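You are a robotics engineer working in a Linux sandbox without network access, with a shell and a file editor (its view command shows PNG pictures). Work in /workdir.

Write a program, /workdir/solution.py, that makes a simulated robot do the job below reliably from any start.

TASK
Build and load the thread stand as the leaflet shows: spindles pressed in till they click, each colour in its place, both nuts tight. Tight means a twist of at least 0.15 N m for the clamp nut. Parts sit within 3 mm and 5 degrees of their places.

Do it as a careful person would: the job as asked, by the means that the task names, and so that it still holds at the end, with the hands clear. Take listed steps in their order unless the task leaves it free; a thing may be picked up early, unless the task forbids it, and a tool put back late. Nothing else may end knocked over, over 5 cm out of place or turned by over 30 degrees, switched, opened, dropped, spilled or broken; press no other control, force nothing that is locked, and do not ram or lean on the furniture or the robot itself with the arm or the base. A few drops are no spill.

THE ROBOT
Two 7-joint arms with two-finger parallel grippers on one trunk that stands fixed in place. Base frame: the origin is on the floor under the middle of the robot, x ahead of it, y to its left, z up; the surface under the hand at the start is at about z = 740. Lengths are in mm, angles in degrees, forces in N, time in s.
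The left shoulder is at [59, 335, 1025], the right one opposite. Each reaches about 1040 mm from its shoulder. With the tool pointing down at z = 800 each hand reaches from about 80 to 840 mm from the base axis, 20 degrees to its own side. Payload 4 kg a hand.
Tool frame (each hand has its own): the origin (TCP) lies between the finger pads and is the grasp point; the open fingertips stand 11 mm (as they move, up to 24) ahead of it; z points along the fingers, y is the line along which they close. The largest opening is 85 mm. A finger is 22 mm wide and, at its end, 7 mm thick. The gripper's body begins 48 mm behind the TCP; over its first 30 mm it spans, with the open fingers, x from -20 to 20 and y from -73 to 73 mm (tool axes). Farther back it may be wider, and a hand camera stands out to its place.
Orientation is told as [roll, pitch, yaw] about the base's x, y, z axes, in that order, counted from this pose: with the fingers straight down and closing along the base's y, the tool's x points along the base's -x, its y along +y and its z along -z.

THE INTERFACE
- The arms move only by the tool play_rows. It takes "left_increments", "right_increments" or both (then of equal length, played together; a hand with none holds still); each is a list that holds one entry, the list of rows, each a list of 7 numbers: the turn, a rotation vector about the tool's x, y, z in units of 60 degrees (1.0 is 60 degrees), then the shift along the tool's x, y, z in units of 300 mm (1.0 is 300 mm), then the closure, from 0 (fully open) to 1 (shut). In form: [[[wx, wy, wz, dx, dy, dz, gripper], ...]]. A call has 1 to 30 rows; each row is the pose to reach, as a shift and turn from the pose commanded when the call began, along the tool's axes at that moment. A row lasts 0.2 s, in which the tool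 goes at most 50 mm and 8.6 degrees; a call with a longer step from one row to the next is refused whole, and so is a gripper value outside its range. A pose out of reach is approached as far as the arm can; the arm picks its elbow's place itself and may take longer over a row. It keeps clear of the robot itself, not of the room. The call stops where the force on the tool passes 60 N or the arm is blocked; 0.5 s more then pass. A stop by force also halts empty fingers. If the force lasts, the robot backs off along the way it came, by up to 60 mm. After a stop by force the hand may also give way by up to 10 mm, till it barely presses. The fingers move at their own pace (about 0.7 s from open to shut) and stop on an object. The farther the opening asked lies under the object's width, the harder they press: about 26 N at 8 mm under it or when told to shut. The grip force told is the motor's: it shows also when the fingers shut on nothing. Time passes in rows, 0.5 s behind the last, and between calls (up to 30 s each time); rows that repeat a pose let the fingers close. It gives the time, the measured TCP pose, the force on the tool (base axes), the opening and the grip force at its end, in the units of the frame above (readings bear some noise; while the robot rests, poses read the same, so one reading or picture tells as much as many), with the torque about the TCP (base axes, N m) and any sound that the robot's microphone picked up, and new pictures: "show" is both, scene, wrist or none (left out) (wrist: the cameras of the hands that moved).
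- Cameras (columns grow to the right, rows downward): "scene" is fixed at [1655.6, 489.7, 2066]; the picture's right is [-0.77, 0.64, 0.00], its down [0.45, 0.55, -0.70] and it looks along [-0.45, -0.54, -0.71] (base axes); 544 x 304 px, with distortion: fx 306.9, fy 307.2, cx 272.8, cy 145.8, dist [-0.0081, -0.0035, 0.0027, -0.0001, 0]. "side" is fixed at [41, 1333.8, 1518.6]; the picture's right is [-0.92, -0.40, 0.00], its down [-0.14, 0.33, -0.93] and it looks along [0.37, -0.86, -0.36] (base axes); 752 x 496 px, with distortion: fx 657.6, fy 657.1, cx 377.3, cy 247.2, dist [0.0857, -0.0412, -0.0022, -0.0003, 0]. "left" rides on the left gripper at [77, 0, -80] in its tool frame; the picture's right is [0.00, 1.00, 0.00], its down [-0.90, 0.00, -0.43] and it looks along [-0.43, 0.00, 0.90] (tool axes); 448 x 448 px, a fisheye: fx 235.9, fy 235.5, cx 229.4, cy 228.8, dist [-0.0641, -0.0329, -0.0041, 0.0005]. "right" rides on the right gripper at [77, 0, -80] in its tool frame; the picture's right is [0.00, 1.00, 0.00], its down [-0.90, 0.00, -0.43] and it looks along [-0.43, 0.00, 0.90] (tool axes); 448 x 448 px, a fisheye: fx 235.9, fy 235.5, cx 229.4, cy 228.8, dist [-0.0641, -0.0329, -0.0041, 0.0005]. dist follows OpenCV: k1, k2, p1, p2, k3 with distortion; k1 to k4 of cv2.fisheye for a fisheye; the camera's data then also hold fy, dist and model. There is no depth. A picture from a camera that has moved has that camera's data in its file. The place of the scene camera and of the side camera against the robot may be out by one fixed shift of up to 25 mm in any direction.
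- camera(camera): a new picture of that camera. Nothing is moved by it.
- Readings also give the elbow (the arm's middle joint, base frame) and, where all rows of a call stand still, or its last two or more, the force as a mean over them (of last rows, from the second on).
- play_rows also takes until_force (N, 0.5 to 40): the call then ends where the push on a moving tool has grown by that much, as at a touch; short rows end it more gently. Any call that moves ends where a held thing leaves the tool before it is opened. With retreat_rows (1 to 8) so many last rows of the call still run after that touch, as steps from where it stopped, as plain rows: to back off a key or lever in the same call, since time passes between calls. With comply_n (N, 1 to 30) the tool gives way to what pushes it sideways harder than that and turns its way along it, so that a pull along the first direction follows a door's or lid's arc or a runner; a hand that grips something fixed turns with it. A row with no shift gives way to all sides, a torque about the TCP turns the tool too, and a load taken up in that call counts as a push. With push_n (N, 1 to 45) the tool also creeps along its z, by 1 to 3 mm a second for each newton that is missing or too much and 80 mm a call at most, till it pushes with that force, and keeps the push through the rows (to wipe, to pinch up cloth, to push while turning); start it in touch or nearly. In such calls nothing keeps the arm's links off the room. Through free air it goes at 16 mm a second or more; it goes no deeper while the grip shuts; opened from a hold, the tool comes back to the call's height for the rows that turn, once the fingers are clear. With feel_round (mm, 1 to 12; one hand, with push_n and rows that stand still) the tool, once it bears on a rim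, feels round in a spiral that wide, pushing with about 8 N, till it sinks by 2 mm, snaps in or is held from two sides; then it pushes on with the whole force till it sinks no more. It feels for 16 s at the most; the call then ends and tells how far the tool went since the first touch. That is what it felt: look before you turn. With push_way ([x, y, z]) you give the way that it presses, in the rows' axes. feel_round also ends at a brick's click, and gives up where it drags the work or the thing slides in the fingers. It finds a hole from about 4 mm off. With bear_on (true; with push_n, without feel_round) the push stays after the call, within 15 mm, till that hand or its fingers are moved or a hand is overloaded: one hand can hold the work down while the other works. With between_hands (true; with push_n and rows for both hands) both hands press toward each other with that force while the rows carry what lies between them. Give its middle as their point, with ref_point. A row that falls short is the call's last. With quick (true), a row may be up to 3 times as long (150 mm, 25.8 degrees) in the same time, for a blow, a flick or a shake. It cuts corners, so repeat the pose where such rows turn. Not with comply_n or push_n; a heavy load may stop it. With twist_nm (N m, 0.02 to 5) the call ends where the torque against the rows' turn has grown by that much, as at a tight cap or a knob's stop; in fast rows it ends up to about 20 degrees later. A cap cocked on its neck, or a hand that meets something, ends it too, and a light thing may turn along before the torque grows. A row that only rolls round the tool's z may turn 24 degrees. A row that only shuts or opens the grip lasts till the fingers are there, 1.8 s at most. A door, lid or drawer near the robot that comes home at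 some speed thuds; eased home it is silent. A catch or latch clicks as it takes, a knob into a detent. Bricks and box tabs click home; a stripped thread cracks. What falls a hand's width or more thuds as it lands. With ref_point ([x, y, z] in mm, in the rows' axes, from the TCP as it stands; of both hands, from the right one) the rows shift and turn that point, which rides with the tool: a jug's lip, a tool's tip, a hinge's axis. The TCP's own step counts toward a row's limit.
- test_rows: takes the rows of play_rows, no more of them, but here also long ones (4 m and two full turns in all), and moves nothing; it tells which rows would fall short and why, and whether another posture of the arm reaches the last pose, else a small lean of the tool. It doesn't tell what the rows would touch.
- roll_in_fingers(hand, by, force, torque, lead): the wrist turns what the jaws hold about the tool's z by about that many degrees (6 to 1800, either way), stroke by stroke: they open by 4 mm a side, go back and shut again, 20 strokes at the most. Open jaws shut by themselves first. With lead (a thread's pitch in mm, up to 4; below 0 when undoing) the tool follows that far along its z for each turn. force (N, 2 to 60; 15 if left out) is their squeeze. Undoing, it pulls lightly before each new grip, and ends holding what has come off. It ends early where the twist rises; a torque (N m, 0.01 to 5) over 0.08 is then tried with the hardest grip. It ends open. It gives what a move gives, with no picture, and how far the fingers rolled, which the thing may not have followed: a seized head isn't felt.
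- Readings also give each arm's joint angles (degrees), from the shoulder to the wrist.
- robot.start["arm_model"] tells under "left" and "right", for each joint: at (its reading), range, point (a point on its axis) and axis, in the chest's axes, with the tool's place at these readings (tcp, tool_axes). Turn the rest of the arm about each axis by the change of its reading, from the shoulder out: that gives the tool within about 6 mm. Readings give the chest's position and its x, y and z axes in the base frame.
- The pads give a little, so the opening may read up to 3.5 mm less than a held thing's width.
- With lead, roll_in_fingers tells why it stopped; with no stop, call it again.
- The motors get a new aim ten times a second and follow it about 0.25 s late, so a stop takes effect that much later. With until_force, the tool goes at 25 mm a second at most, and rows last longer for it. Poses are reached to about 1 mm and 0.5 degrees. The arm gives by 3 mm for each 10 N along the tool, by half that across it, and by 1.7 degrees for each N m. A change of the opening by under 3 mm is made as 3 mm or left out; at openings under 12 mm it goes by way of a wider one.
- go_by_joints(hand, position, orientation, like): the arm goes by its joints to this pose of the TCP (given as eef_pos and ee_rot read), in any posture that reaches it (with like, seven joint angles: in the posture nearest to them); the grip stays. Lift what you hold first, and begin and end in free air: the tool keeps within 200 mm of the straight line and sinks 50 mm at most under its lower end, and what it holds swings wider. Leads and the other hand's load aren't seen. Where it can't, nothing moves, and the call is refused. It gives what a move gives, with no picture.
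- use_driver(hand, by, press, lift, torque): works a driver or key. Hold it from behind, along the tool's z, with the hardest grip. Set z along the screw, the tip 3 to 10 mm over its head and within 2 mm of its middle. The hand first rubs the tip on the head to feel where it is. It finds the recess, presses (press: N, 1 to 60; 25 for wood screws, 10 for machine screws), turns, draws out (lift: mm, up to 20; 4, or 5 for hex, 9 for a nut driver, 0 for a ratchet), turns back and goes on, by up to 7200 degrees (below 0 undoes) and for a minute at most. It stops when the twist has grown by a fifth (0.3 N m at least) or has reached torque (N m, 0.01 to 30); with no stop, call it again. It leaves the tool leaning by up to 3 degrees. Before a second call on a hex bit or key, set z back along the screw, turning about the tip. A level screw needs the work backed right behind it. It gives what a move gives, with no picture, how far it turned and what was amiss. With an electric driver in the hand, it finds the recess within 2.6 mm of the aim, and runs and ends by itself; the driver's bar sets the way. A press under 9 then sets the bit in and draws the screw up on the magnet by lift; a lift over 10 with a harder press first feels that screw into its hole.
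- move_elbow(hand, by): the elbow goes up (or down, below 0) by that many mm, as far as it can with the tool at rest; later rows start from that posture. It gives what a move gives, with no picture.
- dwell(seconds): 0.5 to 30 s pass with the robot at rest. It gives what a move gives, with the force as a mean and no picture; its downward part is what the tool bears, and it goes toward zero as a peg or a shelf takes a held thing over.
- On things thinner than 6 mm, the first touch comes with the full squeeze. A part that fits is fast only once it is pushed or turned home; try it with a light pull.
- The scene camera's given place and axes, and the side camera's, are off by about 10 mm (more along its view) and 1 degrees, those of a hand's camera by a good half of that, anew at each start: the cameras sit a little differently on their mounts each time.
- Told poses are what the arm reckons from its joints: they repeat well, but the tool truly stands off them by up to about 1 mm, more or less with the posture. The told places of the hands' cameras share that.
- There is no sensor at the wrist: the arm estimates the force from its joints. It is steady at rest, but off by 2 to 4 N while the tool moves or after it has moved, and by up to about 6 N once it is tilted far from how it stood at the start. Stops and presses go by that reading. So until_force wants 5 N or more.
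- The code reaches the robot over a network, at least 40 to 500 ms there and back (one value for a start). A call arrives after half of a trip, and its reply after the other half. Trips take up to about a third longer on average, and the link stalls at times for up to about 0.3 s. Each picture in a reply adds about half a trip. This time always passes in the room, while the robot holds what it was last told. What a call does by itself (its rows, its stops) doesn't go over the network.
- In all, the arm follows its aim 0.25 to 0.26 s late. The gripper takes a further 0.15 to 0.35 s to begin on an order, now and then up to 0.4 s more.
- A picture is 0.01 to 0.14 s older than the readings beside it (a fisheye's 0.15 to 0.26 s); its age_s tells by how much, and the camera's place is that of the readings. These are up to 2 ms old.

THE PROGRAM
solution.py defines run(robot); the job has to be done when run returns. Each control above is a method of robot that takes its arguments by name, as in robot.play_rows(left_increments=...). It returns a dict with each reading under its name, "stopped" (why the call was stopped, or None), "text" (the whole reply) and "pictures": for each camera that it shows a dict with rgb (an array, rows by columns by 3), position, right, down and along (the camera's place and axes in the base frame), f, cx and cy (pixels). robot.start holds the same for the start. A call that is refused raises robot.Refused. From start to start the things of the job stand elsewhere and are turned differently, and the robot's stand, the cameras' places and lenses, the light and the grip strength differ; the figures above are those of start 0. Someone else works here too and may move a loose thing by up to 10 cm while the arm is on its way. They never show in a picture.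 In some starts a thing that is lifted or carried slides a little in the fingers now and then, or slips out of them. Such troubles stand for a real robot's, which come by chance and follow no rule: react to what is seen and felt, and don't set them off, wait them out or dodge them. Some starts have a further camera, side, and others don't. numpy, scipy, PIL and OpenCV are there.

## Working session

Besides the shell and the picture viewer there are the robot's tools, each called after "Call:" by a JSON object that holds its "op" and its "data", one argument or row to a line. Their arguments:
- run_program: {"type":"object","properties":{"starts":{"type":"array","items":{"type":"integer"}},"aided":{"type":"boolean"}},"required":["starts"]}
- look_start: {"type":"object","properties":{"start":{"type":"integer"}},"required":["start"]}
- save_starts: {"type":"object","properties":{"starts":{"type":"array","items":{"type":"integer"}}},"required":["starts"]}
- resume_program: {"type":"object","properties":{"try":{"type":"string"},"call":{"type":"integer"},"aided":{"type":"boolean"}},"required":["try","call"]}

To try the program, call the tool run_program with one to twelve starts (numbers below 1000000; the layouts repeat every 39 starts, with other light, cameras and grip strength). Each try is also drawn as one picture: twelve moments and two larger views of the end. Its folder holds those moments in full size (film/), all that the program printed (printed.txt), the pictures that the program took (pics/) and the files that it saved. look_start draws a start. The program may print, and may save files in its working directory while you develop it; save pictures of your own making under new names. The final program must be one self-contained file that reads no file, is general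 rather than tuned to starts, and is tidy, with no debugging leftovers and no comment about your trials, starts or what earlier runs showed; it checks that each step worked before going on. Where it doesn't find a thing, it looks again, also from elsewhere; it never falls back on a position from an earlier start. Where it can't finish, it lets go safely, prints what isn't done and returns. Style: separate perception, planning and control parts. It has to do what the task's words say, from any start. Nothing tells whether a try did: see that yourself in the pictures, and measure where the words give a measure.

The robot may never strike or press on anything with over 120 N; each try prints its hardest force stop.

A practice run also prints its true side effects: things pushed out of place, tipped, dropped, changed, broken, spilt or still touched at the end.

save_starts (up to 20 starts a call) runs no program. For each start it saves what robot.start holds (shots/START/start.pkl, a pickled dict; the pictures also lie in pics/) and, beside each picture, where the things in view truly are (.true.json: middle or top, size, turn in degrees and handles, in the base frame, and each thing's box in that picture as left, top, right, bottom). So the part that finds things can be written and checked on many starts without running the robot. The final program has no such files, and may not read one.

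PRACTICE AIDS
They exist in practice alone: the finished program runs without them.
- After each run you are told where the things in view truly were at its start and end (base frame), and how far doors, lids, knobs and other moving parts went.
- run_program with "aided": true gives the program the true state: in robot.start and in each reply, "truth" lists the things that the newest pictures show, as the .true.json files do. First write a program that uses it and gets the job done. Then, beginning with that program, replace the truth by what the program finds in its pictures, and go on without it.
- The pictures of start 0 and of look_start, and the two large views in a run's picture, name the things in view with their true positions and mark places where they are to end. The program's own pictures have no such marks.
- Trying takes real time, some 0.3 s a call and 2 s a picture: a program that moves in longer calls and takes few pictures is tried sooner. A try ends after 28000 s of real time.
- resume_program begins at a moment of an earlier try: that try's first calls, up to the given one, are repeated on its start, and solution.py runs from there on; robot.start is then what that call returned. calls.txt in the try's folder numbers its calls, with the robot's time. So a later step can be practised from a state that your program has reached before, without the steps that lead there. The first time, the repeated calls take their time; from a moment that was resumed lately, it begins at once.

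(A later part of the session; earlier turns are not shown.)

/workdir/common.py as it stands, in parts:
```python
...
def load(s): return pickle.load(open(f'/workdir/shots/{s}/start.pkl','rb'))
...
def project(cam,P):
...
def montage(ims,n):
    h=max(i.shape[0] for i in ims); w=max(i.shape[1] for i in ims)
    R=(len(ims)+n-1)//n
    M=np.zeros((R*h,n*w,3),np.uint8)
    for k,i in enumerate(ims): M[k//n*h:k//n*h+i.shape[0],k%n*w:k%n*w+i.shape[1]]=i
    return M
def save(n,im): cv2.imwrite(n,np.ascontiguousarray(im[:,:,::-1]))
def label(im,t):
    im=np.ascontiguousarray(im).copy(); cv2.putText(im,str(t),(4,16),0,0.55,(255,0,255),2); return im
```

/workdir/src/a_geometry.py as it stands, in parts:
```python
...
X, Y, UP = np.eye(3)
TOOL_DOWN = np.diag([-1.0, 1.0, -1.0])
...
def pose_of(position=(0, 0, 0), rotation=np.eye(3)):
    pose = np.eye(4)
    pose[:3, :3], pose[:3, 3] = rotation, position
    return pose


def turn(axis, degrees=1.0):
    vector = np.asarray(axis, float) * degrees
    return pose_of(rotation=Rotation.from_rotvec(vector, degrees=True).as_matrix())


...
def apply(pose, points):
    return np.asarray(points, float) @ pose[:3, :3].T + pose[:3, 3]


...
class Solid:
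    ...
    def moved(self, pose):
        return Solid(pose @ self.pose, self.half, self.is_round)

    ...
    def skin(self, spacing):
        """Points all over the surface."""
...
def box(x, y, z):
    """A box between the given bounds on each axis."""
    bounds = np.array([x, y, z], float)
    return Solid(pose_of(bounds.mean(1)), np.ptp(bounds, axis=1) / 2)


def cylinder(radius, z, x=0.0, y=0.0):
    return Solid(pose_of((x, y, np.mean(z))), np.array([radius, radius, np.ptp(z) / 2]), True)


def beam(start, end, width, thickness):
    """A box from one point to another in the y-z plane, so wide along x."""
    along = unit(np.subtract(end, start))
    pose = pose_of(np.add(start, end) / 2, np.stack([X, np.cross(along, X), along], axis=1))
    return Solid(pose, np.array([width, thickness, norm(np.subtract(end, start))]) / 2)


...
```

View /workdir/v/a.png

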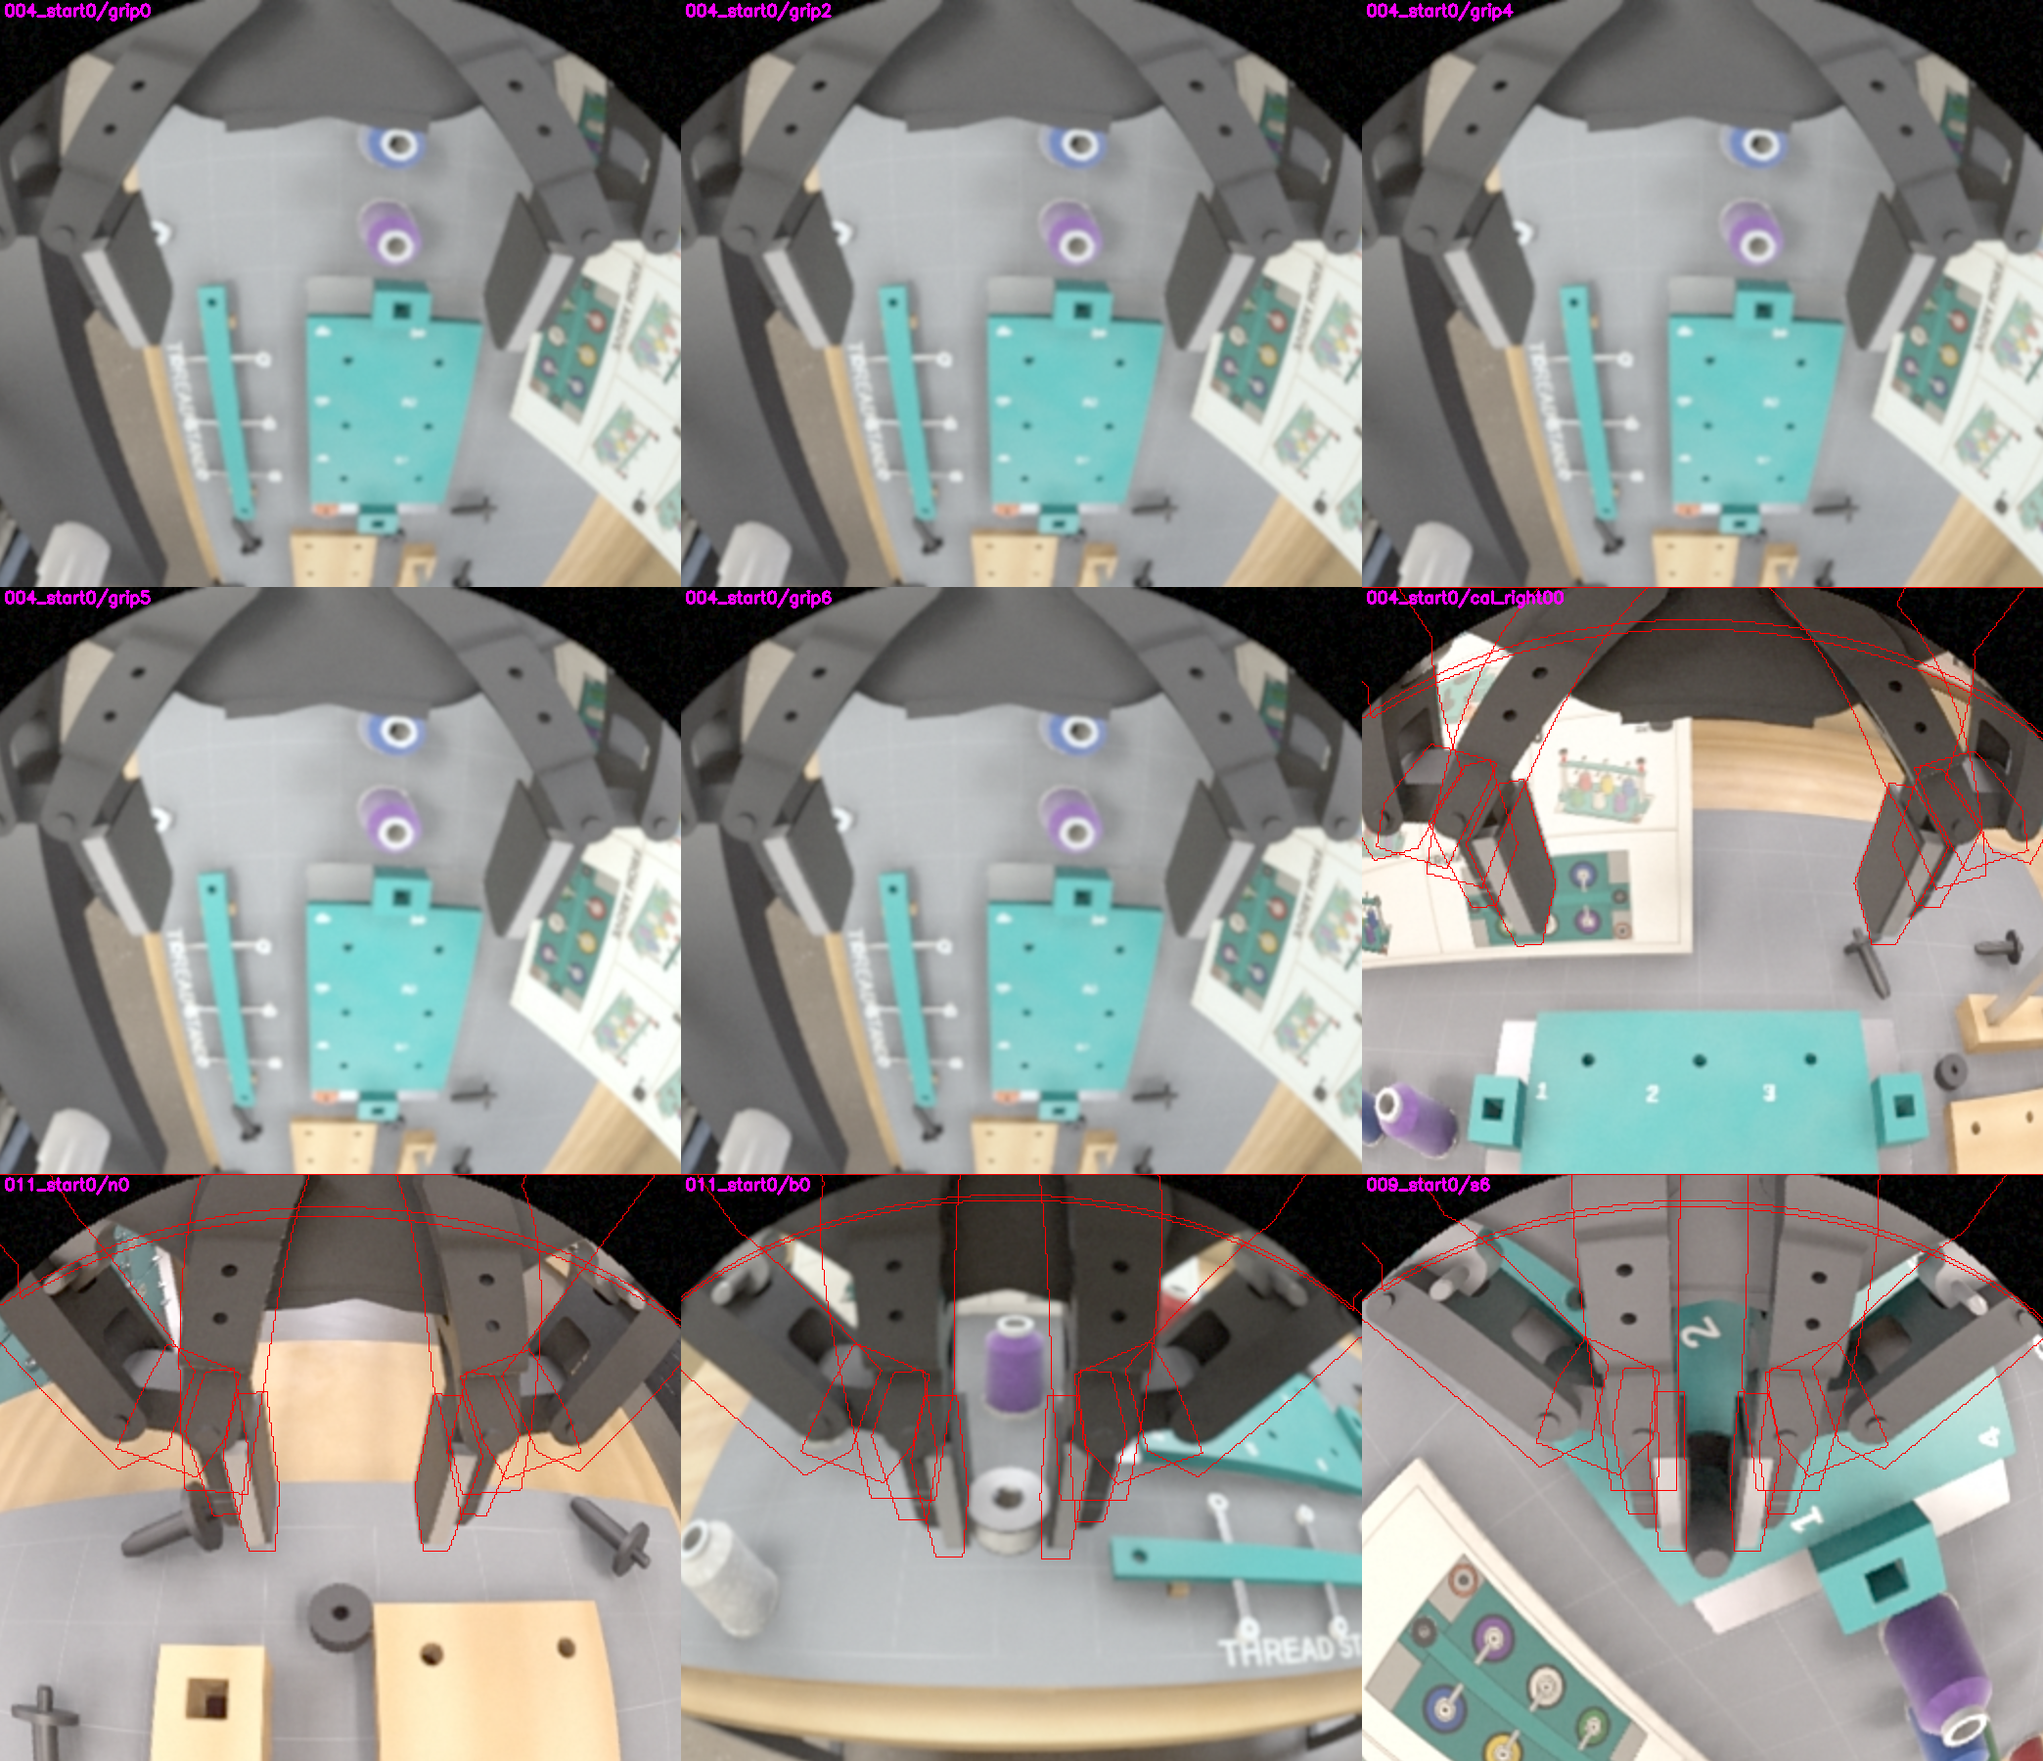

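```bash
cd /workdir; cat > src/g_test.py <<'EOF'
def fingertip(gap):
    return np.sqrt(57.15 ** 2 - (gap / 2 - 4.9) ** 2) - 32.6
def finger_solids(gap):
    y, tip = gap / 2, fingertip(gap)
    one = [box((-11, 11), (y, y + 7.5), (tip - 38, tip)),
           beam((0, y + 7, tip - 7), (0, y + 10, tip - 44), 20, 9),
           beam((0, y + 10, tip - 42), (0, y + 26, tip - 50), 24, 13),
           beam((0, y + 23, tip - 43), (0, 67, -86), 28, 14),
           beam((0, y + 8, tip - 37), (0, 13, -88), 39, 13)]
    return one + [solid.moved(turn(UP, 180)) for solid in one]
BODY=[box((-20, 20), (-73, 73), (-98, -72)), box((-31, 31), (-32, 32), (-110, -70)), cylinder(43, (-250, -105)),
      box((66, 99), (-22, 22), (-118, -84)), box((-52, -25), (-25, 25), (-123, -87)), box((0, 86), (-48, 48), (-174, -143)), box((30, 90), (-20, 20), (-150, -105)), cylinder(65,(-370,-250))]
EOF
python3 - <<'EOF'
import pickle,os
os.chdir('/workdir')
from ba import *
exec(open('src/a_geometry.py').read()+open('src/g_test.py').read())
from scipy.spatial.transform import Rotation as Rot
def rpy(r,p,y): return Rot.from_euler('xyz',[r,p,y],degrees=True).as_matrix()@TOOL_DOWN
c=pickle.load(open('cal0.pkl','rb'))
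ims=[]
for k in range(7):
    d=pickle.load(open('runs/004_start0/gside%d.pkl'%k,'rb')); o=d['o']; p=d['pic']; h='right'
    T=pose_of(o[h+'_eef_pos'],rpy(*o[h+'_ee_rot'])); S=4; im=cv2.resize((255*(p['rgb']/255.)**0.6).astype(np.uint8),None,fx=S,fy=S,interpolation=cv2.INTER_CUBIC)
    im0=im.copy()
    for s in finger_solids(o[h+'_finger_gap'])+BODY:
        uv=(project(p,s.moved(T).skin(8))+0.5)*S
        cv2.polylines(im,[cv2.convexHull(uv.astype(np.int32))],True,(255,0,0),1)
    u,v=(project(p,apply(T,[0,0,-150]))*S).astype(int)
    ims.append(label(im[max(v-400,0):v+400,u-250:u+250],k))
save('v/a.png',montage(ims,4))
EOF
```

```text
(no output)
```

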